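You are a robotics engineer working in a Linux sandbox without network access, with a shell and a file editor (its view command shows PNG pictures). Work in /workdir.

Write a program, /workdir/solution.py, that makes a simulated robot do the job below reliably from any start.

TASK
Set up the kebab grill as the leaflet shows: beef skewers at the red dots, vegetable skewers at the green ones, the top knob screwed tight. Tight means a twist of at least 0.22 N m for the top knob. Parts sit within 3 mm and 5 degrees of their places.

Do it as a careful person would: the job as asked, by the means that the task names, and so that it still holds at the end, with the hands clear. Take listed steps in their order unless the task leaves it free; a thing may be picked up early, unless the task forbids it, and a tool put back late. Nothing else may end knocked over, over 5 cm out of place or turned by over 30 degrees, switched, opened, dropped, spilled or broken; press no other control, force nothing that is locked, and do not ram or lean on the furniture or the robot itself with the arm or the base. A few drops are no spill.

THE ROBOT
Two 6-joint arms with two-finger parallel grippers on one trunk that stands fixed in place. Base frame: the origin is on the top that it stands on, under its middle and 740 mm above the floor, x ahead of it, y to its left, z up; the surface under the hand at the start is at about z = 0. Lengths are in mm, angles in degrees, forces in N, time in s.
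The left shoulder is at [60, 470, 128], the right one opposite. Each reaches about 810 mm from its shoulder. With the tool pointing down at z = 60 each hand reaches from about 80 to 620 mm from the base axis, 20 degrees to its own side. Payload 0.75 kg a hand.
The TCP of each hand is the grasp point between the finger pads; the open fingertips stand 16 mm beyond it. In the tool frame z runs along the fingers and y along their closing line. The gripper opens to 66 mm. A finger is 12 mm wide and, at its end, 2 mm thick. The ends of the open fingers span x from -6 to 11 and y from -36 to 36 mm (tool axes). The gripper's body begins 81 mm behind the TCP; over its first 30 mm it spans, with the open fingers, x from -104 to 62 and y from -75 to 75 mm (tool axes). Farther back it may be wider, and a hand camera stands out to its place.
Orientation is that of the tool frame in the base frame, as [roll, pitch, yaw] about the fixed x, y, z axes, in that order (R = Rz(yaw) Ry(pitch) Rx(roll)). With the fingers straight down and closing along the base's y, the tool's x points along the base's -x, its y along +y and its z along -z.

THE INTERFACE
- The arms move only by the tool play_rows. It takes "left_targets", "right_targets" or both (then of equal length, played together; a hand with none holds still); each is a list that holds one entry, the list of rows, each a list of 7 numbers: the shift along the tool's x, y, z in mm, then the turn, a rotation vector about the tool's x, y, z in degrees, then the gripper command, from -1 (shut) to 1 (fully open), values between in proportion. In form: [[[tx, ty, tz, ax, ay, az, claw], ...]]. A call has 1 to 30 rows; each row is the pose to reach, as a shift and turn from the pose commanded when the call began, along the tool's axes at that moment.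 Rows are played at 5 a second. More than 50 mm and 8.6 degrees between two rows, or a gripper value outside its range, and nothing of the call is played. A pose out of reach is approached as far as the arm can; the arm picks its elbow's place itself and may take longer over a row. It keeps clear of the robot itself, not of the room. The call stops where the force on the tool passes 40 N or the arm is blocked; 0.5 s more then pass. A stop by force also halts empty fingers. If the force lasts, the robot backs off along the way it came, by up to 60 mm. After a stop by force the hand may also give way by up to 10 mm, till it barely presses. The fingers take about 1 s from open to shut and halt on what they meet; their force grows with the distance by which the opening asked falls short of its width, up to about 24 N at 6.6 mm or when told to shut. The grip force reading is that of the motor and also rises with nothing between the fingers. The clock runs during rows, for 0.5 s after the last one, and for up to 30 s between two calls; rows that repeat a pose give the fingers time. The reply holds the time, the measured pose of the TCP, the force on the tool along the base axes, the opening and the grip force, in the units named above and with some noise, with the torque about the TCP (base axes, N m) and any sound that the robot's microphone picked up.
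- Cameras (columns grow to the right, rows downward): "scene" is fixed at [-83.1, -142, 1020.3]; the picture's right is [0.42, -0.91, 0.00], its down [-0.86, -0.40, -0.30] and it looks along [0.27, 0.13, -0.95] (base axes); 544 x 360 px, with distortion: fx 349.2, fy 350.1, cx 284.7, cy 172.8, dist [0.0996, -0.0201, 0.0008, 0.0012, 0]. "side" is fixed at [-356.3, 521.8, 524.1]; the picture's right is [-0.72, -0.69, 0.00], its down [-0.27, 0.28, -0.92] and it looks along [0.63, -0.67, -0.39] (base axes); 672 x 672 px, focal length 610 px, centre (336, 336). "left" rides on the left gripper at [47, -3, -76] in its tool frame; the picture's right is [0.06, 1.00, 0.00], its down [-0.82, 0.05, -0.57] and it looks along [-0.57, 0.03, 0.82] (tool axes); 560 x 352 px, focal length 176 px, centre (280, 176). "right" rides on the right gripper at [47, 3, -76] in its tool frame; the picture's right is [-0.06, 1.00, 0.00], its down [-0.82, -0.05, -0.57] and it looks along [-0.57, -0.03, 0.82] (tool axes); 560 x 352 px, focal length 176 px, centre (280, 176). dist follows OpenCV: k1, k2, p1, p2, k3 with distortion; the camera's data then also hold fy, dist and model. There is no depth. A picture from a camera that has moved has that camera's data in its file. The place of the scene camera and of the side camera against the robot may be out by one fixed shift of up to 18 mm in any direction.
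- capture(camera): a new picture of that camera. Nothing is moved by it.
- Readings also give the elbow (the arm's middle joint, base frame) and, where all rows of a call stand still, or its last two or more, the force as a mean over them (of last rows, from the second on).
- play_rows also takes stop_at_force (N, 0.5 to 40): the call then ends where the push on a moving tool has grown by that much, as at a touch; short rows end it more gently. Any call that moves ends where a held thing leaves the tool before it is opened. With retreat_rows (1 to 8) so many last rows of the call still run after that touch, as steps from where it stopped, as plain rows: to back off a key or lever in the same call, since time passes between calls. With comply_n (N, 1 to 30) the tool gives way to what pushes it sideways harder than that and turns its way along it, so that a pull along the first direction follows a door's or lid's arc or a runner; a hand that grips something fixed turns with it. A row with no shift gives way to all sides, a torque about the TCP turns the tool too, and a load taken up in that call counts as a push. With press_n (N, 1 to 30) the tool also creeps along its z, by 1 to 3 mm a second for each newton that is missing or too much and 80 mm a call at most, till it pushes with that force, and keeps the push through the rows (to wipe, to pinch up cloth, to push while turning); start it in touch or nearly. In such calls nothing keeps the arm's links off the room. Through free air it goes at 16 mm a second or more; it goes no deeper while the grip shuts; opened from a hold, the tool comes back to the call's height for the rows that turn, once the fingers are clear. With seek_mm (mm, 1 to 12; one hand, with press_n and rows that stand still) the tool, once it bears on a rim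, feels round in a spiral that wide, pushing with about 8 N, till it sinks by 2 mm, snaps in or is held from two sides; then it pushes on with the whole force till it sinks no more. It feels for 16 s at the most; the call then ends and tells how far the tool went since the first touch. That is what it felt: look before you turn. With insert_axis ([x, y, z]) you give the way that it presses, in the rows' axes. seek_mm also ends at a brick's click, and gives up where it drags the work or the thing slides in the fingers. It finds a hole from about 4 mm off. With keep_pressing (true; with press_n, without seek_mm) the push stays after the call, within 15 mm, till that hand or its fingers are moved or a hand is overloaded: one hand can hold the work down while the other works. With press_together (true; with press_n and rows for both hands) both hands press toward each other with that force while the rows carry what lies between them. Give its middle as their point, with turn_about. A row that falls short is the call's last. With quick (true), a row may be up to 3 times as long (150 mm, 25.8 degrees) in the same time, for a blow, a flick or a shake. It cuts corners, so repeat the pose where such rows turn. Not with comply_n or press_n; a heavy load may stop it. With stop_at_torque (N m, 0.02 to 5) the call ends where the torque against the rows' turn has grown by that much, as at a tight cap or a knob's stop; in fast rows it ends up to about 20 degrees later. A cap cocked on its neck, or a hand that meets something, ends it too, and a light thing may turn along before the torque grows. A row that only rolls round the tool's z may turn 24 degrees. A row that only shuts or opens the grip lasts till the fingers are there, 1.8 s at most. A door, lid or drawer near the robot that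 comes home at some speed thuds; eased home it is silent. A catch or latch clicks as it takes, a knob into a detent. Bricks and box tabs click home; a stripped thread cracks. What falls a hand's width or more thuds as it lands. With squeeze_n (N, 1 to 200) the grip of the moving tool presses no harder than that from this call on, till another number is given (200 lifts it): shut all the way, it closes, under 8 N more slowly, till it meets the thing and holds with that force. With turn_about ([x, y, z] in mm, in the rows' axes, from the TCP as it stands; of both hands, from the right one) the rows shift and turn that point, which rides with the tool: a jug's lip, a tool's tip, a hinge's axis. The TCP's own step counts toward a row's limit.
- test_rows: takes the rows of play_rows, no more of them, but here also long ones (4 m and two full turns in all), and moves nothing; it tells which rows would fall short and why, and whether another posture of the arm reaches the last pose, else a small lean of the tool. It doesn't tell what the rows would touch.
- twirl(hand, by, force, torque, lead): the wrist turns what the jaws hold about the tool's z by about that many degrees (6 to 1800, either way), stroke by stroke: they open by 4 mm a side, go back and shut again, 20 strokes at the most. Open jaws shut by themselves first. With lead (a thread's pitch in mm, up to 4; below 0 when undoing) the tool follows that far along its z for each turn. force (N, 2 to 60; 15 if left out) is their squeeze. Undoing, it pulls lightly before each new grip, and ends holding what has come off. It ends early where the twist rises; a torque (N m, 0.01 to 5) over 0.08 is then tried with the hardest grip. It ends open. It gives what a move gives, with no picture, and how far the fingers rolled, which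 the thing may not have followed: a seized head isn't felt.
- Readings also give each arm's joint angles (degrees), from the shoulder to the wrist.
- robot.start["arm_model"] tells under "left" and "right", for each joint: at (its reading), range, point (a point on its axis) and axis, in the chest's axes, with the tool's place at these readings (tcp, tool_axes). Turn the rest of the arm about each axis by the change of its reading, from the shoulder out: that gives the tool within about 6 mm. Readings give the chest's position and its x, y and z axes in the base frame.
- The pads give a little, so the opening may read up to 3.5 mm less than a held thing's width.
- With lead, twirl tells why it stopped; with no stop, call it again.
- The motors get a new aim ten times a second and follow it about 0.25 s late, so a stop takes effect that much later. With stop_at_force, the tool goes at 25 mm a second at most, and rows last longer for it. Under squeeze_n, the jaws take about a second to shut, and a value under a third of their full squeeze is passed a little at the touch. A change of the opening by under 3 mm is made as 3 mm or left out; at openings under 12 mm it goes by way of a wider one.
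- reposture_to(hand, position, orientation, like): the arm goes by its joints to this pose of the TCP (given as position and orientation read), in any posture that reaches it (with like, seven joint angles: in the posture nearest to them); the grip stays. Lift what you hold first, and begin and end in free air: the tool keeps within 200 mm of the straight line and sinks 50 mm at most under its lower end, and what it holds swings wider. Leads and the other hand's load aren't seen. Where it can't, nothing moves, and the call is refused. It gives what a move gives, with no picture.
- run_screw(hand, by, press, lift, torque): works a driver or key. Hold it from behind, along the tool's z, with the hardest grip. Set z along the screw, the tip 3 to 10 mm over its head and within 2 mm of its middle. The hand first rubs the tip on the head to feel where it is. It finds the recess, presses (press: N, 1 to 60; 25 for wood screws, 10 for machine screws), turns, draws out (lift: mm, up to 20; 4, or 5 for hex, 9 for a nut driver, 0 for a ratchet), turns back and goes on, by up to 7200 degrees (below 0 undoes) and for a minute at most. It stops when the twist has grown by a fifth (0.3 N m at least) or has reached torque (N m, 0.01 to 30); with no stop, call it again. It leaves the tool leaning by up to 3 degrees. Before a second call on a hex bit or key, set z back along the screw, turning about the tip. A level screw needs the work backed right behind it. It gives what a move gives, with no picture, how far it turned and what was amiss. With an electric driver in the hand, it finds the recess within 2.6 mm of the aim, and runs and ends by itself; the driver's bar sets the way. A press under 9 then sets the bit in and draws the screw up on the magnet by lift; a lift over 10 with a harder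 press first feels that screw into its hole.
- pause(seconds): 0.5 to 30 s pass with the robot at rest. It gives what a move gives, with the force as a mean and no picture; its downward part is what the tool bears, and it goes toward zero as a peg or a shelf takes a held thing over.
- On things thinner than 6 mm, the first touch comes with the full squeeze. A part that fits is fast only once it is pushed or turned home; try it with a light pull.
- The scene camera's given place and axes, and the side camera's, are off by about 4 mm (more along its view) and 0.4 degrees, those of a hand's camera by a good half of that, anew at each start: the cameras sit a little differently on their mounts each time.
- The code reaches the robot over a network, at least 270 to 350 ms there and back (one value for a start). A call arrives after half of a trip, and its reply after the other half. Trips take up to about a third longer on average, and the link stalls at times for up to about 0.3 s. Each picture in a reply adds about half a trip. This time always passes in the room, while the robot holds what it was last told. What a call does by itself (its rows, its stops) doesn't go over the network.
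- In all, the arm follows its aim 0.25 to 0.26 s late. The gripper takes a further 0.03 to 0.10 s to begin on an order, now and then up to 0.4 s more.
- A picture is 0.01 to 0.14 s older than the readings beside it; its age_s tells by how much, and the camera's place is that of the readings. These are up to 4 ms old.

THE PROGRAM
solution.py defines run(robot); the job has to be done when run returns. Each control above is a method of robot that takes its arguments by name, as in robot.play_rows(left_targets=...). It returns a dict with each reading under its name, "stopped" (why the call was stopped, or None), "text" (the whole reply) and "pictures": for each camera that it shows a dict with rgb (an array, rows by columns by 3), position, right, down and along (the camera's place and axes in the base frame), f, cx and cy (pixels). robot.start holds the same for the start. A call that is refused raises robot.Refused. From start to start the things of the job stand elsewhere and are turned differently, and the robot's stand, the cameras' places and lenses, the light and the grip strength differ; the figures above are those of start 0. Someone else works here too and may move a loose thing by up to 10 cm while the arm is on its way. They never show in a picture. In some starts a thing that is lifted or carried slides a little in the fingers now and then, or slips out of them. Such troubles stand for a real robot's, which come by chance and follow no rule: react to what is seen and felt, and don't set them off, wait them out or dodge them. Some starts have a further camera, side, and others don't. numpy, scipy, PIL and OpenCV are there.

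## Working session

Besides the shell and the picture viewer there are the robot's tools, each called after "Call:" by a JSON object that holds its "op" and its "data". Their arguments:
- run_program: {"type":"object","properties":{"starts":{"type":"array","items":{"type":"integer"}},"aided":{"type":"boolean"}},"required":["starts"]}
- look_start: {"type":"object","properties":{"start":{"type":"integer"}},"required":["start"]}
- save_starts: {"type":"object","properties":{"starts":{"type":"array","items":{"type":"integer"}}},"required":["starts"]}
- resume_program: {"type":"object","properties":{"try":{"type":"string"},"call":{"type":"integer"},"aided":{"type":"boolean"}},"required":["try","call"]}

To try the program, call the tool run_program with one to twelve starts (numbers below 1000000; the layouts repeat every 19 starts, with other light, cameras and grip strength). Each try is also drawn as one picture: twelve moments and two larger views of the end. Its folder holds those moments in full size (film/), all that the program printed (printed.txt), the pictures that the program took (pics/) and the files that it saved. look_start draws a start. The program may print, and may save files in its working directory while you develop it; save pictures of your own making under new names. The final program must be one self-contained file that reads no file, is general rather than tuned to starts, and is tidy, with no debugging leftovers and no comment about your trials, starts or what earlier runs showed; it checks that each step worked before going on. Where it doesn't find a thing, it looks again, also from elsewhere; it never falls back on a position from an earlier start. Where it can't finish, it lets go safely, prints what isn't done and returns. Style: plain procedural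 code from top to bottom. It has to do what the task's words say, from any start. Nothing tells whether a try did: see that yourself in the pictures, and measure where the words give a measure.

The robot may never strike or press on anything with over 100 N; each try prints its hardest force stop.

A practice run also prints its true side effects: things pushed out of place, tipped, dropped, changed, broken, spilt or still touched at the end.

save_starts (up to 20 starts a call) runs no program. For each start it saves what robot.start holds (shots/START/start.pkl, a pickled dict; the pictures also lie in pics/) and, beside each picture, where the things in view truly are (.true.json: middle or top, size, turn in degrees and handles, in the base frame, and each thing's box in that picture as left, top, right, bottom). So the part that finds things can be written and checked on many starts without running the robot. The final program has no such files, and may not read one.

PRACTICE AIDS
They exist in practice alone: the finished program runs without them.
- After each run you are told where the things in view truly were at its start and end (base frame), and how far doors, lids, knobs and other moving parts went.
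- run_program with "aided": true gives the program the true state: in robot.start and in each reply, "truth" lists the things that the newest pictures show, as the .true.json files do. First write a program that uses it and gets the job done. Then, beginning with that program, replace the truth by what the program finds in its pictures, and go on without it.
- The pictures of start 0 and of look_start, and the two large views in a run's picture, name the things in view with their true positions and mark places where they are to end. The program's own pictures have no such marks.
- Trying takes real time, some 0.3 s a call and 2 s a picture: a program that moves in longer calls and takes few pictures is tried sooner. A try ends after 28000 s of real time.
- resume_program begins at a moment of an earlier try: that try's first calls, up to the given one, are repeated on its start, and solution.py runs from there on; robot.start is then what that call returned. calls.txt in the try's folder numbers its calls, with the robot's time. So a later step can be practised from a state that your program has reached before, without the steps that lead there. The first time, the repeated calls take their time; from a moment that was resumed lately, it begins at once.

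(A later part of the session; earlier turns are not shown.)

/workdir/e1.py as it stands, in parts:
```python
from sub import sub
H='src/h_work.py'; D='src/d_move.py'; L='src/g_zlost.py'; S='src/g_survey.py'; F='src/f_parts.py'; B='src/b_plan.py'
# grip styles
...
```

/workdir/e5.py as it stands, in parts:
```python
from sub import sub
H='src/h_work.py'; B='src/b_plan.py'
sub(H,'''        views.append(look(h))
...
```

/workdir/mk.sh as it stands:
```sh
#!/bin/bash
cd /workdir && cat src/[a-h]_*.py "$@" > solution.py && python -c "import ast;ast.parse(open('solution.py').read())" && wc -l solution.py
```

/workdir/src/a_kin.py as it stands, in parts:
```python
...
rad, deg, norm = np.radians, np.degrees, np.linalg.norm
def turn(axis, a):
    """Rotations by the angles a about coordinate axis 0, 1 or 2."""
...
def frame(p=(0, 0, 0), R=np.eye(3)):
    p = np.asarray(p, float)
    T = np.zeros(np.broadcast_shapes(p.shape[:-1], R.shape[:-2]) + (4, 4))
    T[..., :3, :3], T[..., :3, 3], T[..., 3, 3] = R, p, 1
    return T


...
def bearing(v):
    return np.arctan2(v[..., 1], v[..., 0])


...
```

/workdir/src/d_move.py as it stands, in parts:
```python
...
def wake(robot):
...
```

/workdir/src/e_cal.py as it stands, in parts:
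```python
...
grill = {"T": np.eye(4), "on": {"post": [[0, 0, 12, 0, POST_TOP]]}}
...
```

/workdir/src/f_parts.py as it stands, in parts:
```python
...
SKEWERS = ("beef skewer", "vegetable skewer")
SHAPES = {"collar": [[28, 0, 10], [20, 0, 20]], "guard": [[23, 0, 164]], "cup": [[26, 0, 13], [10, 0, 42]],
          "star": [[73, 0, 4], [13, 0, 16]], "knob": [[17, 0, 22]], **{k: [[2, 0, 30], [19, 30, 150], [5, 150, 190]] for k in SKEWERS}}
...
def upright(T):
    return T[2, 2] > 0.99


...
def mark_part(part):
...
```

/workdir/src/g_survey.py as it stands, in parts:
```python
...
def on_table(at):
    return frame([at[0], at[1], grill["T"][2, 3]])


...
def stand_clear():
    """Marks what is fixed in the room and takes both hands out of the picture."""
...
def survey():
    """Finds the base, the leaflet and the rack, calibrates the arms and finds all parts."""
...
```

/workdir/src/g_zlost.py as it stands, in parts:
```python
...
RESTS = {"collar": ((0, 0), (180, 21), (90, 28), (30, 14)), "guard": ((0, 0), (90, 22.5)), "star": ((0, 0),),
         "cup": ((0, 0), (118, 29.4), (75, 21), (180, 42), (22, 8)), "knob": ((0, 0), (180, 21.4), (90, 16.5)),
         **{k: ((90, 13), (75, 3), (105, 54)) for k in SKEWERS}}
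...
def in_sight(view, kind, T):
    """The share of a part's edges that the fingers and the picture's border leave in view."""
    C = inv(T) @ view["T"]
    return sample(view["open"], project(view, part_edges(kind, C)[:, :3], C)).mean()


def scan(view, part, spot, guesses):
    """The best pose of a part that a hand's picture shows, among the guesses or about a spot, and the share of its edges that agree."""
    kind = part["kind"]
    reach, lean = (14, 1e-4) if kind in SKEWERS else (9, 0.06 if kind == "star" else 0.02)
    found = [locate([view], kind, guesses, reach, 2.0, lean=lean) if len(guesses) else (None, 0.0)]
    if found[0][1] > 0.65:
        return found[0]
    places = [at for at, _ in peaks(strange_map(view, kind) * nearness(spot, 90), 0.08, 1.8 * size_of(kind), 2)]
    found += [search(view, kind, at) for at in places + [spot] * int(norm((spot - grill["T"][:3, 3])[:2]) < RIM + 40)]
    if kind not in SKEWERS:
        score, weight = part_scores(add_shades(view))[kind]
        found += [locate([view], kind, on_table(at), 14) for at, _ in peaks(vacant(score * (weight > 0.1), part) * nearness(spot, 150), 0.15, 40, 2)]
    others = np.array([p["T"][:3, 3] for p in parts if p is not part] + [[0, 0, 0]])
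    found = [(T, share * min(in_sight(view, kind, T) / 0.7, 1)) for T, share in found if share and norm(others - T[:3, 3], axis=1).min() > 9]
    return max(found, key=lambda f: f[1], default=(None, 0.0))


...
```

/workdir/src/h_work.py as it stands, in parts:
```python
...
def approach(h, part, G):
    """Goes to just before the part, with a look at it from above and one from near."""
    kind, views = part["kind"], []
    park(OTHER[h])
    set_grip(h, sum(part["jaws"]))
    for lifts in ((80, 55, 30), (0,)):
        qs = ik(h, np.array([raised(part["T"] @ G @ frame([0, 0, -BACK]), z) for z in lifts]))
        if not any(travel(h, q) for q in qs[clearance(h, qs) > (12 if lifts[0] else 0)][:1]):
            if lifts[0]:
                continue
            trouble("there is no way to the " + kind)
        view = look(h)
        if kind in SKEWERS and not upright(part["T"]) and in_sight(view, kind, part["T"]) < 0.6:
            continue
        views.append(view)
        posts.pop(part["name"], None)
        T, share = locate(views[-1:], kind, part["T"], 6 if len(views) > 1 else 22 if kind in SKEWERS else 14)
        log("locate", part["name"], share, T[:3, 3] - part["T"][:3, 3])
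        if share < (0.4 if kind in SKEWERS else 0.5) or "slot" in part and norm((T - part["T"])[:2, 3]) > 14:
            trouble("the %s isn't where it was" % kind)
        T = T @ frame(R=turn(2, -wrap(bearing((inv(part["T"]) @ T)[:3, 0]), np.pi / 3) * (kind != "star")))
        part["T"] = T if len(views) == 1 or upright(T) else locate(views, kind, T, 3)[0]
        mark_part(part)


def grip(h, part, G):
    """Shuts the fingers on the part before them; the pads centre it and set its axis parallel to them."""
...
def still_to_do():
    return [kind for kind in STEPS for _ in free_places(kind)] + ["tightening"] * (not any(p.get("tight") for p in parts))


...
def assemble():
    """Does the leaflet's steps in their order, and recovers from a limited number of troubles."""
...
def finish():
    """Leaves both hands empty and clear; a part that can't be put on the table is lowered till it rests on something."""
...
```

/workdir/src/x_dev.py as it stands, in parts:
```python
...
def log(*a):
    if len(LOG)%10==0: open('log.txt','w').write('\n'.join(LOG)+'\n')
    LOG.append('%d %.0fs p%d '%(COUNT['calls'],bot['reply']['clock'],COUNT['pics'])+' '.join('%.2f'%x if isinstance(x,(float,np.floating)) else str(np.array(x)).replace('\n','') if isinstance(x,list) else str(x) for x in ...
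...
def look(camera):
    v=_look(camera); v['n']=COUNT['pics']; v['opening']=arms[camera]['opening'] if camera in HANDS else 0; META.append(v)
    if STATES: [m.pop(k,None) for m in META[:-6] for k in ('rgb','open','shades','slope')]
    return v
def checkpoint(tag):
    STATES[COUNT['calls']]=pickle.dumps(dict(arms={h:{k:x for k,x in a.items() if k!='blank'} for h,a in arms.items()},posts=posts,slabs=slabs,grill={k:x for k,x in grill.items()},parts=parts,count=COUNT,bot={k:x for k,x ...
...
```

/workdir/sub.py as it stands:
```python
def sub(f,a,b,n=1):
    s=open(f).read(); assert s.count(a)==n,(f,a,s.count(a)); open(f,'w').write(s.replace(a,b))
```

```bash
cd /workdir && for s in 301 302 305 310 314 315 316; do echo "== $s"; grep -n -A9 "TROUBLE" runs/020_start$s/log.txt | grep -v "CHECKPOINT\|peer\|  at\|^--" | cut -c1-170 | head -44; done
```

```text
== 301
209:311 743s p64 TROUBLE a move was stopped in row 8 (left hand): the held thing left the tool; the commanded pose is now the measured one
211-317 757s p65 LOOK FOR beef skewer 1 [256.5 180.8   0. ] []
213-320 764s p66 scan [256.4 181.   11.2] 0.56 [260.2 180.3  12.6] 0.00
215-322 770s p67 scan [256.5 180.8   0. ] 0.00
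217-324 772s p68 scan [256.4 181.   11.2] 0.85 [261.  180.9   9.9] 0.00
218-324 772s p68 MOUNT beef skewer 1 3 left 25.92 25.00 under [-67.3 -10.3 113.6  23.2  64.5 -65.1]
362:525 1232s p110 TROUBLE the star doesn't go on
364-526 1234s p110 bring True 19.65 [-83.8  42.1  56.8   4.3  60.6 -12.5]
365-527 1240s p110 PUT DOWN star 1 0.00 [ 140.  -140.     0.4] 0.00
367-535 1261s p111 LOOK FOR star 1 [ 139.9 -141.3    0. ] [((137, -137), 0.93), ((142, -362), 0.05)]
369-537 1266s p112 scan [ 137.5 -137.5    0. ] 0.96 [ 139.4 -138.7   -0.5] 0.00
== 302
23:56 189s p20 TROUBLE the collar isn't where it was
25-61 206s p21 LOOK FOR collar 1 [ 430.1 -215.2    0. ] [((477, -295), 0.58), ((450, -252), 0.08), ((505, -252), 0.06)]
27-63 212s p22 scan [ 477.5 -295.     0. ] 0.95 [ 474.1 -295.4   -0.3] 0.00
28-63 212s p22 MOUNT collar 1 None right 7.04 46.00 over [ 41.2  38.7  85.7 -43.   79.7 -51.4]
29-67 225s p23 locate collar 1 0.89 [ 0.6  0.3 -0.1]
30-69 227s p24 locate collar 1 0.93 [ 0.1 -0.4 -0.1]
31-73 234s p24 shut [-0.2 -0.3 -1.2] 55.00 32.80
32-74 236s p24 bring True 6.99 [  77.2   10.5   77.4  -40.9   68.6 -115.3]
84:144 384s p32 TROUBLE a move was stopped in row 8 (left hand): the held thing left the tool; the commanded pose is now the measured one
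86-150 397s p33 LOOK FOR cup 3 [ 128.1 -113.4    0. ] [((32, -232), 0.44)]
88-153 405s p34 scan [  32.5 -232.5    0. ] 0.68 [   7.3 -234.3   29.7] 118.56
89-153 405s p34 MOUNT cup 1 1 left 21.81 42.00 under [-76.5  52.1  53.8   8.1  32.5 -11.7]
90-158 430s p35 locate cup 1 0.82 [-0.8 -0.1  0. ]
91-160 433s p36 locate cup 1 0.80 [-0.1  0.2 -0.1]
92-165 441s p36 shut [ 0.6  0.8 -1.5] 16.90 33.30
93-166 443s p36 bring True 23.63 [-43.6  41.7  58.8 -40.1  92.9 109.1]
428:652 1468s p129 TROUBLE the star doesn't go on
430-653 1469s p129 bring True 23.45 [-83.3  47.3  46.5  -3.9  65.6   9.9]
431-654 1476s p129 PUT DOWN star 1 0.00 [ 120.  -160.     0.7] 0.00
433-662 1497s p130 LOOK FOR star 1 [ 120.3 -159.5    0. ] [((125, -160), 1.36)]
435-664 1502s p131 scan [ 125. -160.    0.] 0.99 [ 122.7 -162.1   -0.2] 0.00
571:836 1905s p169 TROUBLE a move was stopped in row 7 (left hand): the held thing left the tool; the commanded pose is now the measured one
573-842 1918s p170 LOOK FOR star 1 [ 118.5 -162.7    0. ] [((122, -160), 1.36)]
575-844 1924s p171 scan [ 122.5 -160.     0. ] 1.00 [ 118.7 -164.4   -0.2] 0.00
578-854 1959s p173 base 0.96 50 [-0.4  0.7 -0.1 -0.3]
579-854 1959s p173 base 0.82 114 [-0.9  0.3  0.1 -0. ]
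580-854 1959s p173 handle 3 0.66 [-1.3  6.2 -1.6]
== 305
23:58 198s p20 TROUBLE the collar isn't where it was
25-62 208s p21 LOOK FOR collar 1 [ 417.4 -184.3    0. ] [((382, -252), 0.69), ((365, -205), 0.12), ((332, -245), 0.1)]
27-64 213s p22 scan [ 382.5 -252.5    0. ] 0.86 [ 375.4 -252.1    0.1] 0.00
28-64 213s p22 MOUNT collar 1 None right 7.08 46.00 over [ 12.5  26.9 108.2  46.8  70.1  45.7]
29-67 221s p23 locate collar 1 0.92 [-0.2  0.9  0.2]
30-69 224s p24 locate collar 1 0.92 [-0.1 -0.2  0.7]
31-72 229s p24 shut [ 0.4  0.9 -0.1] 50.80 32.70
32-73 232s p24 bring True 7.21 [ 68.6  19.   65.3  16.4  52.2 157. ]
193:289 692s p61 TROUBLE the beef skewer isn't where it was
197-298 718s p65 LOOK FOR beef skewer 1 [218.4 348.8   0. ] []
199-302 739s p66 scan [218.4 348.8  11.8] 0.95 [215.8 347.2  11.5] 0.00
200-302 739s p66 MOUNT beef skewer 3 3 left 22.33 25.00 under [ -54.    -2.5  104.7   17.8   95.5 -135.1]
201-307 757s p67 locate beef skewer 3 0.79 [-0.9 -0.8  0. ]
202-309 759s p68 locate beef skewer 3 0.82 [-0.2 -0.4 -0. ]
365:518 1205s p111 TROUBLE the star doesn't go on
367-519 1206s p111 bring True 16.58 [-79.8  38.4  64.   -8.6  58.5  25.4]
368-520 1212s p111 PUT DOWN star 1 0.00 [ 140.  -120.     0.8] 0.00
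370-527 1231s p112 LOOK FOR star 1 [ 139.7 -120.3    0. ] [((142, -115), 1.15)]
372-529 1237s p113 scan [ 142.5 -115.     0. ] 0.98 [ 139.  -120.8   -0. ] 0.00
== 310
154:235 596s p48 TROUBLE the cup isn't where it was
156-239 605s p49 LOOK FOR cup 5 [ 408.8 -354.5    0. ] [((362, -332), 0.79), ((320, -352), 0.22), ((387, -372), 0.12)]
158-242 611s p50 scan [ 362.5 -332.5    0. ] 0.79 [ 356.4 -333.7   -0.1] 0.00
159-242 611s p50 MOUNT cup 5 5 right 16.56 25.00 over [ 23.7  21.3 102.9   1.6  80.7   3.1]
160-245 618s p51 locate cup 5 0.74 [ 0.3  0.6 -0. ]
161-247 621s p52 locate cup 5 0.91 [ 0.2 -0.6 -0.2]
162-250 626s p52 shut [-0.8  0.1 -1.6] 19.50 26.10
163-251 629s p52 bring True 17.26 [54.1 38.9 57.5 21.9 96.  60.7]
== 314
124:194 499s p40 TROUBLE the cup isn't where it was
126-198 508s p41 LOOK FOR cup 4 [ 337.6 -259.6    0. ] [((375, -252), 0.83), ((420, -237), 0.33), ((410, -285), 0.12)]
128-201 514s p42 scan [ 375.  -252.5    0. ] 0.89 [ 390.4 -248.     1.3] 0.00
129-201 514s p42 MOUNT cup 3 0 right 16.56 25.00 over [ 42.9  11.9 117.7   5.6  74.9  10.3]
130-204 522s p43 locate cup 3 0.92 [-1.   1.4 -0. ]
131-206 525s p44 locate cup 3 0.91 [0.2 0.3 0.2]
132-209 530s p44 shut [-0.6 -0.  -0.5] 17.00 25.40
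133-210 532s p44 bring True 16.35 [ 59.2  31.7  70.1  20.9  62.2 125.1]
330:478 1080s p101 TROUBLE the knob isn't where it was
332-481 1089s p102 LOOK FOR knob 1 [ 422.7 -165.1    0. ] [((400, 395), 0.07), ((330, 392), 0.07)]
334-484 1095s p103 scan [ 422.7 -165.1    1.3] 0.88 [ 421.8 -165.9    4.7] 0.90
335-484 1095s p103 MOUNT knob 1 None right 16.73 36.00 over [ 49.3  19.2 113.7 -51.   28.2 -98.9]
336-488 1106s p104 locate knob 1 0.84 [ 0.3  0.1 -0. ]
337-490 1109s p105 locate knob 1 0.67 [ 0.2 -0.3 -0.1]
338-493 1114s p105 shut [ 0.8 -0.4  0.3] 30.70 24.90
339-494 1116s p105 bring True 20.58 [  75.1   24.5   50.6  -11.6   70.7 -160.8]
== 315
139:226 516s p46 TROUBLE the cup isn't in the fingers
141-231 528s p47 LOOK FOR cup 3 [ 415.2 -175.4    0. ] [((385, -240), 0.78), ((342, -260), 0.16), ((382, -287), 0.09)]
143-234 534s p48 scan [ 385. -240.    0.] 0.73 [ 389.2 -243.    30.3] 179.33
144-234 534s p48 MOUNT cup 5 3 right 20.84 33.00 over [ 60.8   6.3 130.1   0.5  76.7   0.6]
145-237 542s p49 locate cup 5 0.70 [ 1.  -0.2 -0.1]
146-239 544s p50 locate cup 5 0.88 [-0.2 -0.5 -0.2]
147-245 552s p50 shut [0.2 0.6 3.1] 17.00 29.10
148-246 555s p50 bring True 20.75 [  81.    19.5   93.5  -33.3   51.2 -109.3]
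164:262 590s p54 TROUBLE the cup isn't where it was
166-266 599s p55 LOOK FOR cup 3 [ 374.8 -239.6    0. ] [((385, -242), 0.87), ((342, -262), 0.17), ((345, -215), 0.11)]
168-268 603s p56 scan [ 385.  -242.5    0. ] 0.68 [ 390.1 -242.3   -0.4] 0.00
169-268 603s p56 MOUNT cup 3 5 right 16.56 25.00 over [33.8 33.7 81.5  1.6 89.7  3.4]
170-271 612s p57 locate cup 3 0.72 [-0.4  0.2 -0. ]
171-273 614s p58 locate cup 3 0.85 [ 0.1 -0.4 -0.2]
172-277 620s p58 shut [-0.5  0.9 -0.8] 19.80 29.30
173-278 623s p58 bring True 16.39 [50.2 38.5 58.3 23.5 91.2 71. ]
== 316
354:525 1148s p106 TROUBLE the knob isn't where it was
356-529 1159s p107 LOOK FOR knob 1 [ 366.7 -207.4    0. ] [((305, -187), 0.46), ((335, -195), 0.38), ((327, -165), 0.2)]
358-532 1165s p108 scan [ 305.  -187.5    0. ] 0.61 [ 316.8 -187.8    0.3] 0.00
360-534 1170s p109 scan [ 335. -195.    0.] 0.59 [ 316.6 -187.8    0.3] 0.00
362-536 1175s p110 scan [ 366.7 -207.4    0.2] 0.78 [ 316.  -188.4    0.3] 0.00
363-536 1175s p110 MOUNT knob 1 None right 12.31 20.00 over [42.  26.4 96.4 10.8 74.7 27.6]
```

```bash
cd /workdir && python dig.py skewer runs/020_start31* | cut -c1-200
```

```text
310 be2@1 l25u/19 L.90(2) L.95(0) p58 S.89[-0.0 z0|42 2.0 q0.9] 33 15 5 -0 p59 S.89[-2.0 z-1|9 -0.8 q0.8] | p60 LEFT.68(-0.1 5.4 0.2)
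310 be1@3 l25u/18 L.85(3) L.80(1) p64 S.87[-0.0 z-3|99 -0.4 q0.8] 33 16 5 -0 p65 S.82[-1.0 z-6|2 -5.0 q0.7] | p66 LEFT.84(-1.5 6.3 0.1)
310 be3@5 l25u/22 L.93(4) L.58(1) p70 S.89[-1.0 z1|22 -3.8 q0.9] 32 17 6 -1 p71 S.87[1.0 z0|18 0.4 q0.8] | p72 LEFT.71(1.4 5.9 0.2)
310 ve3@4 l25u/15 L.00(4) L.72(1) p76 S.78[-2.0 z-1|-0 -5.4 q0.9] 32 16 4 -0 p77 S.54[5.0 z-4|1 4.0 q0.8] | p78 LEFT.88(0.2 4.6 1.)
310 ve1@0 l25u/24 L.90(3) L.00(1) p82 S.77[-0.0 z1|125 -0.4 q0.8] 32 16 4 -0 p83 S.77[-4.0 z0|-5 -8.0 q0.8] | p84 LEFT.83(-2.1 5.1 0.1)
310 ve2@2 l25u/19 L.93(3) L.98(0) p88 S.66[-0.0 z-6|99 -0.6 q0.8] 32 21 10 -3 p89 S.55[2.0 z-1|-0 -2.0 q0.7] | p90 LEFT.90(1.3 4.1 -0.2)
311 be2@5 l25u/22 L.74(4) L.82(1) p54 S.87[-4.0 z3|87 -3.0 q0.9] 32 16 5 -1 p55 S.91[-2.0 z0|4 -4.2 q0.8] | p56 LEFT.64(0.2 5.8 0.1)
311 be1@1 l25u/23 L.90(4) L.84(1) p60 S.74[-6.0 z1|165 -4.4 q0.7] 33 17 7 -1 p61 S.68[-8.0 z0|4 -8.4 q0.7] | p62 LEFT.84(1.7 4.2 -0.8)
311 be3@3 l25u/21 L.74(4) L.68(0) p66 S.83[-0.0 z0|30 1.2 q0.9] 33 17 6 -1 p67 S.86[-0.0 z-1|1 3.2 q0.8] | p68 LEFT.84(-1.2 7.5 -0.1)
311 ve3@4 l25u/15 L.68(4) L.71(0) p72 S.80[-1.0 z1|74 -1.8 q0.9] 33 15 5 -1 p73 S.77[-1.0 z-3|3 -3.6 q0.8] | p74 LEFT.82(2.5 4.4 -0.)
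311 ve1@0 l25u/16 L.60(4) L.86(1) p78 S.86[-0.0 z-3|86 1.2 q0.5] 35 20 8 -1 p79 S.83[2.0 z-6|3 -1.8 q0.4] | p80 LEFT.74(3.2 5.3 -0.8)
311 ve2@2 l25u/19 L.63(4) L.81(0) p84 S.87[-3.0 z0|23 -1.8 q0.9] 33 18 6 -1 p85 S.70[-4.0 z-3|3 -5.2 q0.8] | p86 LEFT.83(-1.4 5.5 0.1)
312 be2@1 l25u/21 L.85(1) L.90(0) p54 S.85[3.0 z-1|191 2.4 q0.9] 31 14 6 0 p55 S.86[-2.0 z-3|4 -4.4 q0.8] | p56 LEFT.72(-1.4 4.9 0.)
312 be3@3 l25u/18 L.76(2) L.81(1) p60 S.78[3.0 z-1|59 4.0 q0.8] 34 17 5 -0 p61 S.81[-6.0 z-3|7 -6.0 q0.8] | p62 LEFT.82(1. 6.7 -0.)
312 be1@5 l25u/20 L.90(1) L.81(0) p66 S.67[1.0 z0|59 -0.4 q0.9] 33 15 5 -0 p67 S.75[-0.0 z-1|1 3.2 q0.8] | p68 LEFT.86(-0.3 5.9 -1.)
312 ve3@4 l25u/19 L.79(1) L.95(0) p72 S.69[-5.0 z1|242 -4.4 q0.9] 34 16 3 0 p73 S.73[1.0 z-1|11 2.0 q0.9] | p74 LEFT.83(-0.1 5. 0.4)
312 ve1@0 l25u/21 L.78(1) L.81(0) p78 S.64[3.0 z0|183 2.0 q0.9] 31 16 6 -0 p79 S.66[-0.0 z-3|21 0.4 q0.9] | p80 LEFT.74(-1.5 5.7 -0.2)
312 ve2@2 l25u/19 L.69(2) L.79(1) 33 27 41 34 27 42 p86 S.53[-6.0 z-3|185 -6.0 q0.7] 34 18 7 -0 p87 S.52[-6.0 z-6|5 -10.0 q0.6] | p88 LEFT.83(-2.8 2.9 0.4)
313 be2@5 l25u/22 L.90(3) L.82(0) p54 S.84[-1.0 z0|22 -0.8 q0.9] 33 15 4 -1 p55 S.87[-3.0 z-1|-0 1.0 q0.8] | p56 LEFT.81(-0.6 5.4 -0.1)
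313 be3@1 l25u/21 L.93(2) L.77(1) p60 S.85[-3.0 z0|6 1.0 q0.8] 33 18 5 -1 p61 S.87[-2.0 z-3|5 -0.6 q0.7] | p62 LEFT.74(1.5 6. 0.3)
313 be1@3 l25u/18 L.83(3) L.83(1) p66 S.74[2.0 z0|69 3.2 q0.8] 33 16 5 -2 p67 S.86[-0.0 z-1|-1 -4.0 q0.8] | p68 LEFT.78(1.5 4.3 0.1)
313 ve1@4 l25u/15 L.80(1) L.86(0) p72 S.80[-1.0 z-1|24 -5.0 q0.9] 32 16 5 -2 p73 S.71[-1.0 z-3|4 0.6 q0.8] | p74 LEFT.77(-0.1 4.1 0.2)
313 ve2@0 l25u/21 L.80(3) L.77(1) p78 S.66[-6.0 z0|47 -4.4 q0.9] 33 17 5 -1 p79 S.77[-5.0 z-3|1 -6.4 q0.8] | p80 LEFT.72(0.6 4. -0.2)
313 ve3@2 l25u/19 L.78(3) L.67(1) p84 S.71[-0.0 z0|1 3.8 q0.9] 31 16 4 -1 p85 S.65[-2.0 z-3|-0 -6.0 q0.8] | p86 LEFT.88(-0. 4.7 0.7)
314 be2@1 l25u/21 L.93(3) L.81(1) p58 S.86[-3.0 z1|78 -2.4 q0.9] 32 16 4 -1 p59 S.92[-3.0 z0|3 -4.4 q0.8] | p60 LEFT.88(0.2 5.7 0.)
314 be3@3 l25u/21 L.85(1) L.93(1) p64 S.71[3.0 z0|1 7.0 q0.8] 34 17 5 -1 p65 S.86[-1.0 z-1|5 3.0 q0.8] | p66 LEFT.90(-1.5 6.7 -0.6)
314 be1@5 l25u/18 L.78(1) L.77(0) p70 S.87[-1.0 z0|99 -2.4 q0.9] 32 17 4 -1 p71 S.88[-1.0 z-1|1 0.4 q0.8] | p72 LEFT.84(0.9 5.7 0.5)
314 ve2@0 l25u/16 L.90(3) L.86(0) p76 S.74[-0.0 z1|109 -1.8 q0.9] 33 16 6 -1 p77 S.88[-0.0 z-1|2 -0.2 q0.8] | p78 LEFT.95(2.8 4.3 -0.2)
314 ve3@4 l25u/19 L.93(1) L.86(0) p82 S.82[-0.0 z0|9 2.0 q0.9] 34 16 5 -1 p83 S.83[-0.0 z-1|2 4.0 q0.8] | p84 LEFT.77(-0.6 6.4 0.1)
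314 ve1@2 l25u/25 L.98(1) L.89(1) 35 16 5 -0 | p88 LEFT.75(-3.9 2.7 0.1) 0 | p89 LEFT.82(-3.1 5.6 0.2)
315 be3@5 l25u/22 L.85(2) L.76(1) p64 S.87[1.0 z0|25 -1.8 q0.9] 33 17 4 -0 p65 S.84[2.0 z-1|-1 5.6 q0.8] | p66 LEFT.95(-0.8 4.5 0.2)
315 be2@1 l25u/19 L.98(1) L.81(1) p70 S.78[-1.0 z0|57 -2.2 q0.9] 32 18 4 -0 p71 S.77[-2.0 z-1|10 -0.4 q0.9] | p72 LEFT.00(-0.3 5.3 -0.2)
315 be1@3 l25u/22 L.78(1) L.90(1) p76 S.82[-0.0 z1|64 -1.4 q0.9] 33 17 6 -1 p77 S.85[-0.0 z0|-1 4.0 q0.8] | p78 LEFT.93(-0.5 3.4 0.3)
315 ve2@4 l25u/15 L.88(2) L.95(0) p82 S.75[-1.0 z0|94 -1.4 q0.9] 32 17 4 -0 p83 S.76[-1.0 z-1|-1 -5.0 q0.9] | p84 LEFT.00(3. 0.7 0.3) 0 | p85 LEFT.00(3. 1.2 0.3) 0 | p86 LEFT.98(1.5 3.6 0.5)
315 ve3@0 l25u/16 L.80(1) L.77(1) p90 S.84[-8.0 z-4|27 -7.4 q0.5] 33 16 5 0 p91 S.83[-3.0 z-6|-4 -7.0 q0.5] | p92 LEFT.95(-3.9 -2.1 0.3) 0 | p93 LEFT.00(1.8 5.4 -0.5)
315 ve1@2 l25u/23 L.97(1) L.93(1) p97 S.77[-1.0 z-1|127 -0.8 q0.7] 33 16 9 -1 p98 S.69[-0.0 z-3|3 4.0 q0.7] | p99 LEFT.77(-3.1 4.6 -0.1)
316 be2@5 l35u/15 L.91(2) L.88(0) p54 S.87[1.0 z0|68 1.0 q0.9] 32 15 5 1 p55 S.84[-0.0 z-3|2 -2.4 q0.8] | p56 LEFT.82(0.7 6.1 0.1)
316 be3@1 l25u/23 L.82(0) L.95(0) p60 S.81[3.0 z0|48 5.0 q0.9] 34 16 6 -0 p61 S.85[-2.0 z-1|8 -2.4 q0.8] | p62 LEFT.79(-1.1 5.1 0.1)
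316 be1@3 l25u/18 L.88(0) L.95(1) p66 S.80[2.0 z0|26 -2.0 q0.9] 33 17 6 -0 p67 S.84[2.0 z-1|7 4.2 q0.8] | p68 LEFT.78(4.5 -3.6 -0.4) -0 | p69 LEFT.77(5. 3.9 0.3) 1 | p70 LEFT.86(4.8 -2.5 -0.2)
316 ve3@4 l25u/15 L.95(1) L.83(0) p74 S.83[1.0 z-1|81 2.6 q0.8] 34 17 5 0 p75 S.80[-0.0 z-4|3 -2.2 q0.7] | p76 LEFT.80(-5.9 -1.6 -0.3) -0 | p77 LEFT.86(-3.9 3.4 0.1)
316 ve1@0 l25u/16 L.95(1) L.86(1) p81 S.80[1.0 z0|107 2.4 q0.5] 35 18 5 0 p82 S.83[-0.0 z-3|8 -2.2 q0.5] | p83 LEFT.81(-0.1 6.6 -0.5)
316 ve2@2 l25u/25 L.80(1) L.91(0) p87 S.81[-2.0 z0|125 -2.0 q0.7] 35 19 6 0 p88 S.80[-2.0 z-3|1 -6.0 q0.6] | p89 LEFT.93(-3.8 3.4 -0.)
316 be1@3 r25u/28 L.71(1) L.81(0) | p94 LEFT.86(2.4 6.3 -0.2)
```

```bash
cd /workdir && grep -n -B6 "TROUBLE the knob" runs/020_start314/log.txt | cut -c1-160; grep survey runs/020_start314/log.txt; grep -h "MOUNT knob" -A4 runs/020_*/log.txt | grep "locate\|shut" | cut -c1-100; cat t100.py; python t100.py runs/020_start314 101 103 104 105
```

```text
324-472 1065s p99 handle 4 0.00 [0. 0. 0.]
325-472 1065s p99 rings 0.88 [ 0.5 -1.1  1. ] -2.02 [4.9 4.3 4.4 4.1 4.6] -1.37
326-472 1065s p99 CHECKPOINT step
327-472 1065s p99 MOUNT knob 1 None right 13.31 36.00 over [ 50.9  48.1  61.7 -26.5  95.  -45.5]
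328-476 1078s p100 locate knob 1 0.89 [-2.4  1.8  0. ]
329-478 1080s p101 locate knob 1 0.46 [0.3 0.1 0.1]
330:478 1080s p101 TROUBLE the knob isn't where it was
53 177s p18 survey be294,254 be352,319 be228,312 ve290,315 ve356,257 ve232,250 st546,216 gu361,-103 co422,-234 cu212,-112 cu125,-103 cu242,-274 cu338,-260 cu318,-179 cu77,-271 kn425,-166
53 177s p18 CHECKPOINT survey
672 1616s p143 locate knob 1 0.99 [-1.9 -1.1 -0.1]
674 1619s p144 locate knob 1 0.79 [-0.   0.1 -0.3]
680 1628s p144 shut [ 0.2 -1.   0.2] 30.40 32.60
917 2092s p184 locate knob 1 0.93 [ 0.1  0.7 -0.1]
919 2094s p185 locate knob 1 0.78 [-0.1  0.1 -0.2]
924 2102s p185 shut [-0.4 -1.  -1.8] 32.30 32.90
700 1618s p151 locate knob 1 0.89 [-0.7  0.7 -0. ]
702 1621s p152 locate knob 1 0.73 [-0.1 -0.  -0.1]
707 1629s p152 shut [-0.3 -0.6  1. ] 31.00 33.20
477 1096s p101 locate knob 1 1.00 [ 1.   0.1 -0.2]
479 1098s p102 locate knob 1 0.83 [ 0.4 -0.4 -0. ]
482 1104s p102 shut [-0.3 -0.5 -1.5] 32.70 25.70
452 1005s p97 locate knob 1 1.00 [-1.4 -0.4 -0. ]
454 1007s p98 locate knob 1 0.75 [-0.1  0.2  0. ]
457 1013s p98 shut [-0.1 -0.1 -1.4] 32.60 33.60
501 1098s p101 locate knob 1 1.00 [-1.2  0.6 -0.1]
503 1101s p102 locate knob 1 0.71 [-0.5  0.   0. ]
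507 1108s p102 shut [-0.3 -0.6  0.7] 30.70 29.80
462 1085s p95 locate knob 1 0.97 [-0.5 -0.5 -0.1]
464 1087s p96 locate knob 1 0.83 [ 0.1 -0.  -0.1]
467 1093s p96 shut [ 0.8  0.3 -0.4] 31.00 23.10
476 1078s p100 locate knob 1 0.89 [-2.4  1.8  0. ]
478 1080s p101 locate knob 1 0.46 [0.3 0.1 0.1]
488 1106s p104 locate knob 1 0.84 [ 0.3  0.1 -0. ]
490 1109s p105 locate knob 1 0.67 [ 0.2 -0.3 -0.1]
493 1114s p105 shut [ 0.8 -0.4  0.3] 30.70 24.90
524 1114s p108 locate knob 1 1.00 [-0.7 -0.6 -0.2]
526 1116s p109 locate knob 1 0.89 [-0.1 -0.2 -0.2]
530 1122s p109 shut [-1.   0.4 -0.2] 32.80 29.20
523 1146s p105 locate knob 1 0.99 [ 0.7 -0.1 -0. ]
525 1148s p106 locate knob 1 0.00 [0. 0. 0.]
539 1182s p111 locate knob 1 0.99 [ 0.3  0.3 -0.1]
541 1184s p112 locate knob 1 0.81 [ 0.2  0.1 -0. ]
544 1189s p112 shut [-0.1 -0.7 -0.7] 32.70 29.20
from lib import *
d=sys.argv[1]; O=load_run(d); ims=[]
for n in map(int,sys.argv[2:]):
    v=O['V'][n]; ims.append(cv2.resize(np.clip(v['rgb'],0,255).astype(np.uint8),(784,493),interpolation=cv2.INTER_CUBIC))
    cv2.putText(ims[-1],'p%d %s'%(n,v.get('hand','scene')),(5,20),0,0.7,(255,255,0),2)
while len(ims)%2: ims.append(0*ims[0])
from PIL import Image
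Image.fromarray(np.vstack([np.hstack(ims[i:i+2]) for i in range(0,len(ims),2)])).save('view/a.png')
```

View /workdir/view/a.png

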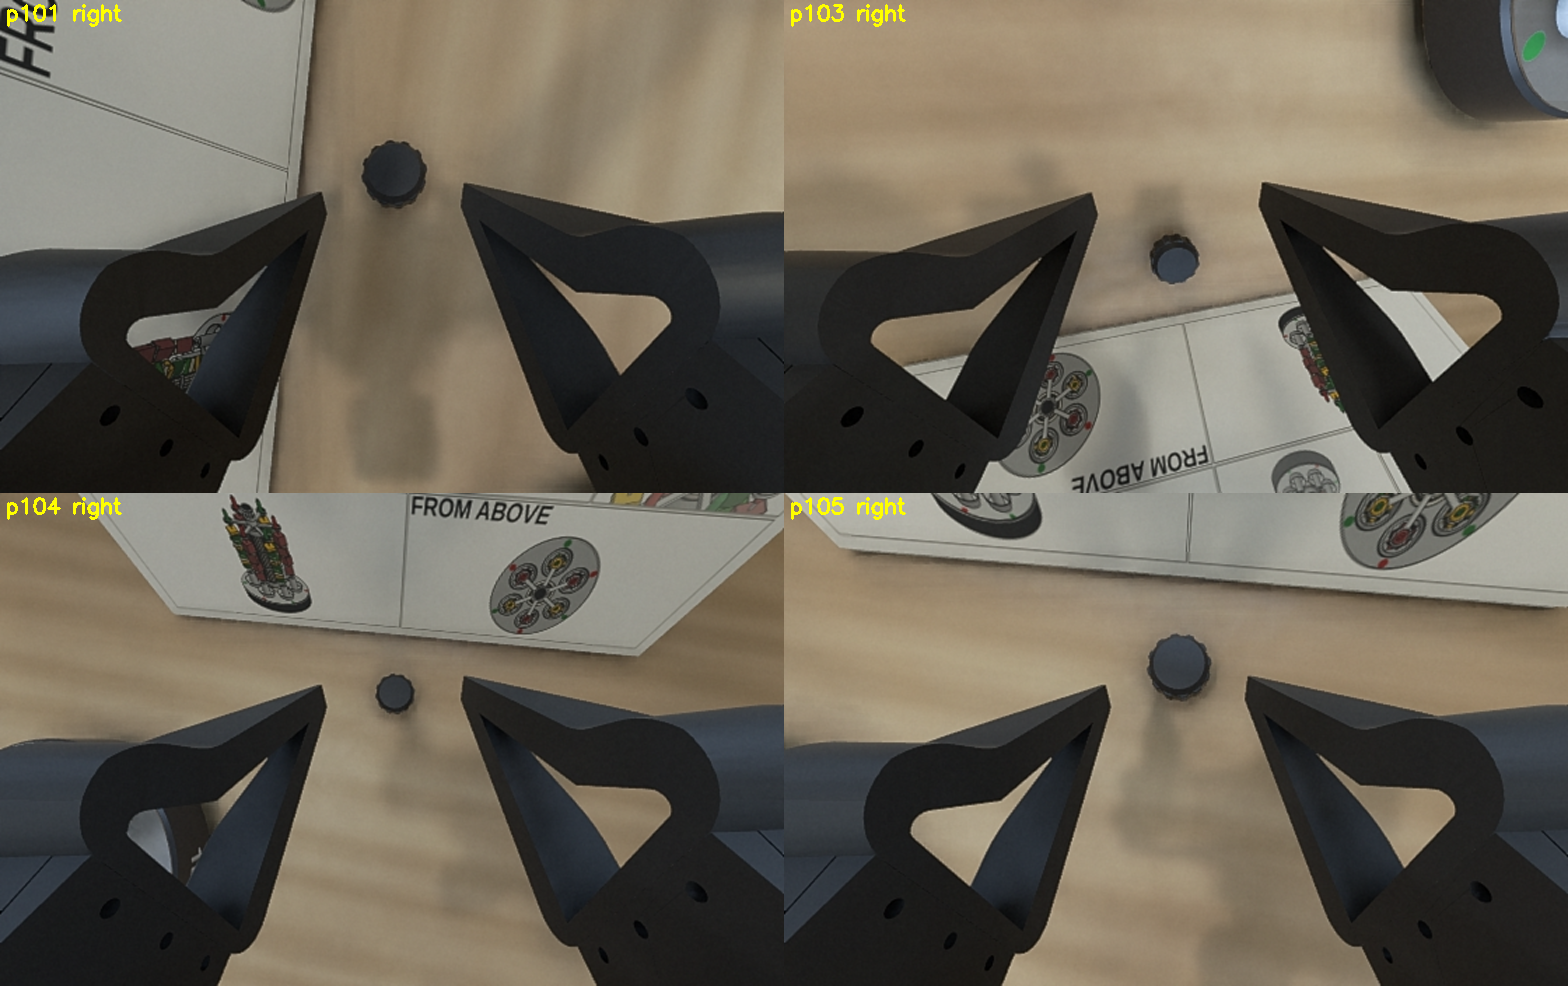

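```bash
cd /workdir && python - <<'E'
from sub import sub
sub('src/h_work.py',"""if share < (0.4 if kind in SKEWERS else 0.5) or""","""if share < (0.38 if kind in SKEWERS + ("knob",) else 0.5) or""")
sub('src/g_zlost.py',"""    found = [(T, share * min(in_sight(view, kind, T) / 0.7, 1)) for T, share in found if share and norm(others - T[:3, 3], axis=1).min() > 9]
""","""    found = [(T, share * min(in_sight(view, kind, T) / 0.7, 1)) for T, share in found
             if share and norm(others - T[:3, 3], axis=1).min() > 9 and lowest_point(kind, T) > -8]
""")
sub('src/g_zlost.py',"""def scan(view, part, spot, guesses):""","""def lowest_point(kind, T):
    \"\"\"How high over the table a part at this pose comes nearest to it.\"\"\"
    return min(T[2, 3] + z * T[2, 2] - min(r, 13 if kind in SKEWERS else r) * norm(T[:2, 2])
               for r, foot, top in SHAPES[kind] for z in (foot, top)) - grill["T"][2, 3]


def scan(view, part, spot, guesses):""")
sub('src/g_zlost.py',"""    part["T"] = T
    mark_part(part)


def move_base""","""    standing = upright(T) and kind not in SKEWERS and lowest_point(kind, T) < 8
    part["T"] = on_table(T[:3, 3]) @ frame(R=turn(2, bearing(T[:3, 0]))) if standing else T
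    mark_part(part)


def move_base""")
E
cat > t106.py <<'E'
from lib import *
for k,rs in RESTS.items():
    print(k,[round(lowest_point(k,frame([0,0,z],turn(1,rad(t)))),1) for t,z in rs])
E
python t106.py; for f in runs/01[2349]_*/log.txt runs/020_*/log.txt; do awk -v f=$f '/MOUNT/{m=$5" "$6} /TROUBLE.*(left the tool|in the fingers)/{print substr(f,6,12), m, "|", prev, "|", substr($0,index($0,"TROUBLE")+8,40); want=1} /LOOK FOR/{if(want) look=$0} / scan /{if(want&&$0!~/\] 0\.00$/){print "      ", substr($0,index($0,"scan"),90); want=0}} {if($4!="play_rows") prev=$4}' $f; done
```

```text
collar [np.float64(0.0), np.float64(1.0), np.float64(0.0), np.float64(0.0)]
guard [np.float64(0.0), np.float64(-0.5)]
star [np.float64(0.0)]
cup [np.float64(0.0), np.float64(0.3), np.float64(-4.1), np.float64(-0.0), np.float64(-1.7)]
knob [np.float64(0.0), np.float64(-0.6), np.float64(-0.5)]
beef skewer [np.float64(0.0), np.float64(-1.8), np.float64(-0.0)]
vegetable skewer [np.float64(0.0), np.float64(-1.8), np.float64(-0.0)]
012_start0/l cup 2 | shut | a move was stopped in row 8 (right hand)
012_start21/ cup 4 | shut | a move was stopped in row 7 (right hand)
012_start33/ guard 1 | shut | a move was stopped in row 8 (right hand)
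012_start33/ cup 1 | shut | a move was stopped in row 7 (right hand)
013_start41/ cup 1 | shut | a move was stopped in row 8 (left hand):
013_start41/ beef skewer | shut | a move was stopped in row 8 (left hand):
       scan [105.2 274.   19.6] 0.76 [116.4 317.7  15.7] 90.02
013_start44/ beef skewer | bring | a move was stopped in row 16 (left hand)
       scan [150. 190.   0.] 0.97 [193.5 275.3   9.9] 89.93
014_start110 guard 1 | shut | a move was stopped in row 6 (left hand):
014_start111 beef skewer | shut | the beef skewer isn't in the fingers
       scan [297.8  18.1 220.3] 0.59 [300.2  20.1 222.9] 2.14
014_start121 beef skewer | shut | a move was stopped in row 8 (left hand):
019_start301 cup 6 | shut | a move was stopped in row 8 (right hand)
       scan [ 200. -330.    0.] 0.91 [ 211.  -345.1   25.5] 116.18
019_start302 cup 4 | shut | a move was stopped in row 8 (left hand):
       scan [  80.  -262.5    0. ] 0.84 [  81.7 -244.    27.3] 118.48
019_start302 cup 5 | shut | a move was stopped in row 8 (right hand)
       scan [ 312.5 -402.5    0. ] 0.93 [ 316.7 -390.2   26.4] 117.68
019_start304 star 1 | shut | the star isn't in the fingers
019_start306 cup 5 | bring | a move was stopped in row 6 (right hand)
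       scan [  -2.5 -277.5    0. ] 0.98 [ -96.4 -251.    34.1] 122.67
019_start306 cup 5 | shut | a move was stopped in row 8 (right hand)
       scan [ 230.  -247.5    0. ] 0.76 [ 297.  -340.1   14.1] 90.05
020_start301 beef skewer | shut | a move was stopped in row 8 (left hand):
020_start302 cup 3 | bring | a move was stopped in row 8 (left hand):
       scan [  32.5 -232.5    0. ] 0.68 [   7.3 -234.3   29.7] 118.56
020_start302 star 1 | shut | a move was stopped in row 7 (left hand):
020_start315 cup 3 | shut | the cup isn't in the fingers
       scan [ 385. -240.    0.] 0.73 [ 389.2 -243.    30.3] 179.33
```

```bash
cd /workdir && cat > src/y_full.py <<'E'
def dev_main(robot):
    wake(robot)
    try:
        stand_clear(); survey(); log('survey',' '.join('%s%d,%d'%(p['name'][:2],*p['T'][:2,3]) for p in parts)); checkpoint('survey')
        assemble()
    except RuntimeError as why: log('STOP',why); print('Stopped:',why)
    finish(); look('scene')
    print("Not done: " + ", ".join(still_to_do()) if still_to_do() else "done")
E
./mk.sh src/x_dev.py src/y_full.py; cp -r src bak/src_021
```

```text
2320 solution.py
```

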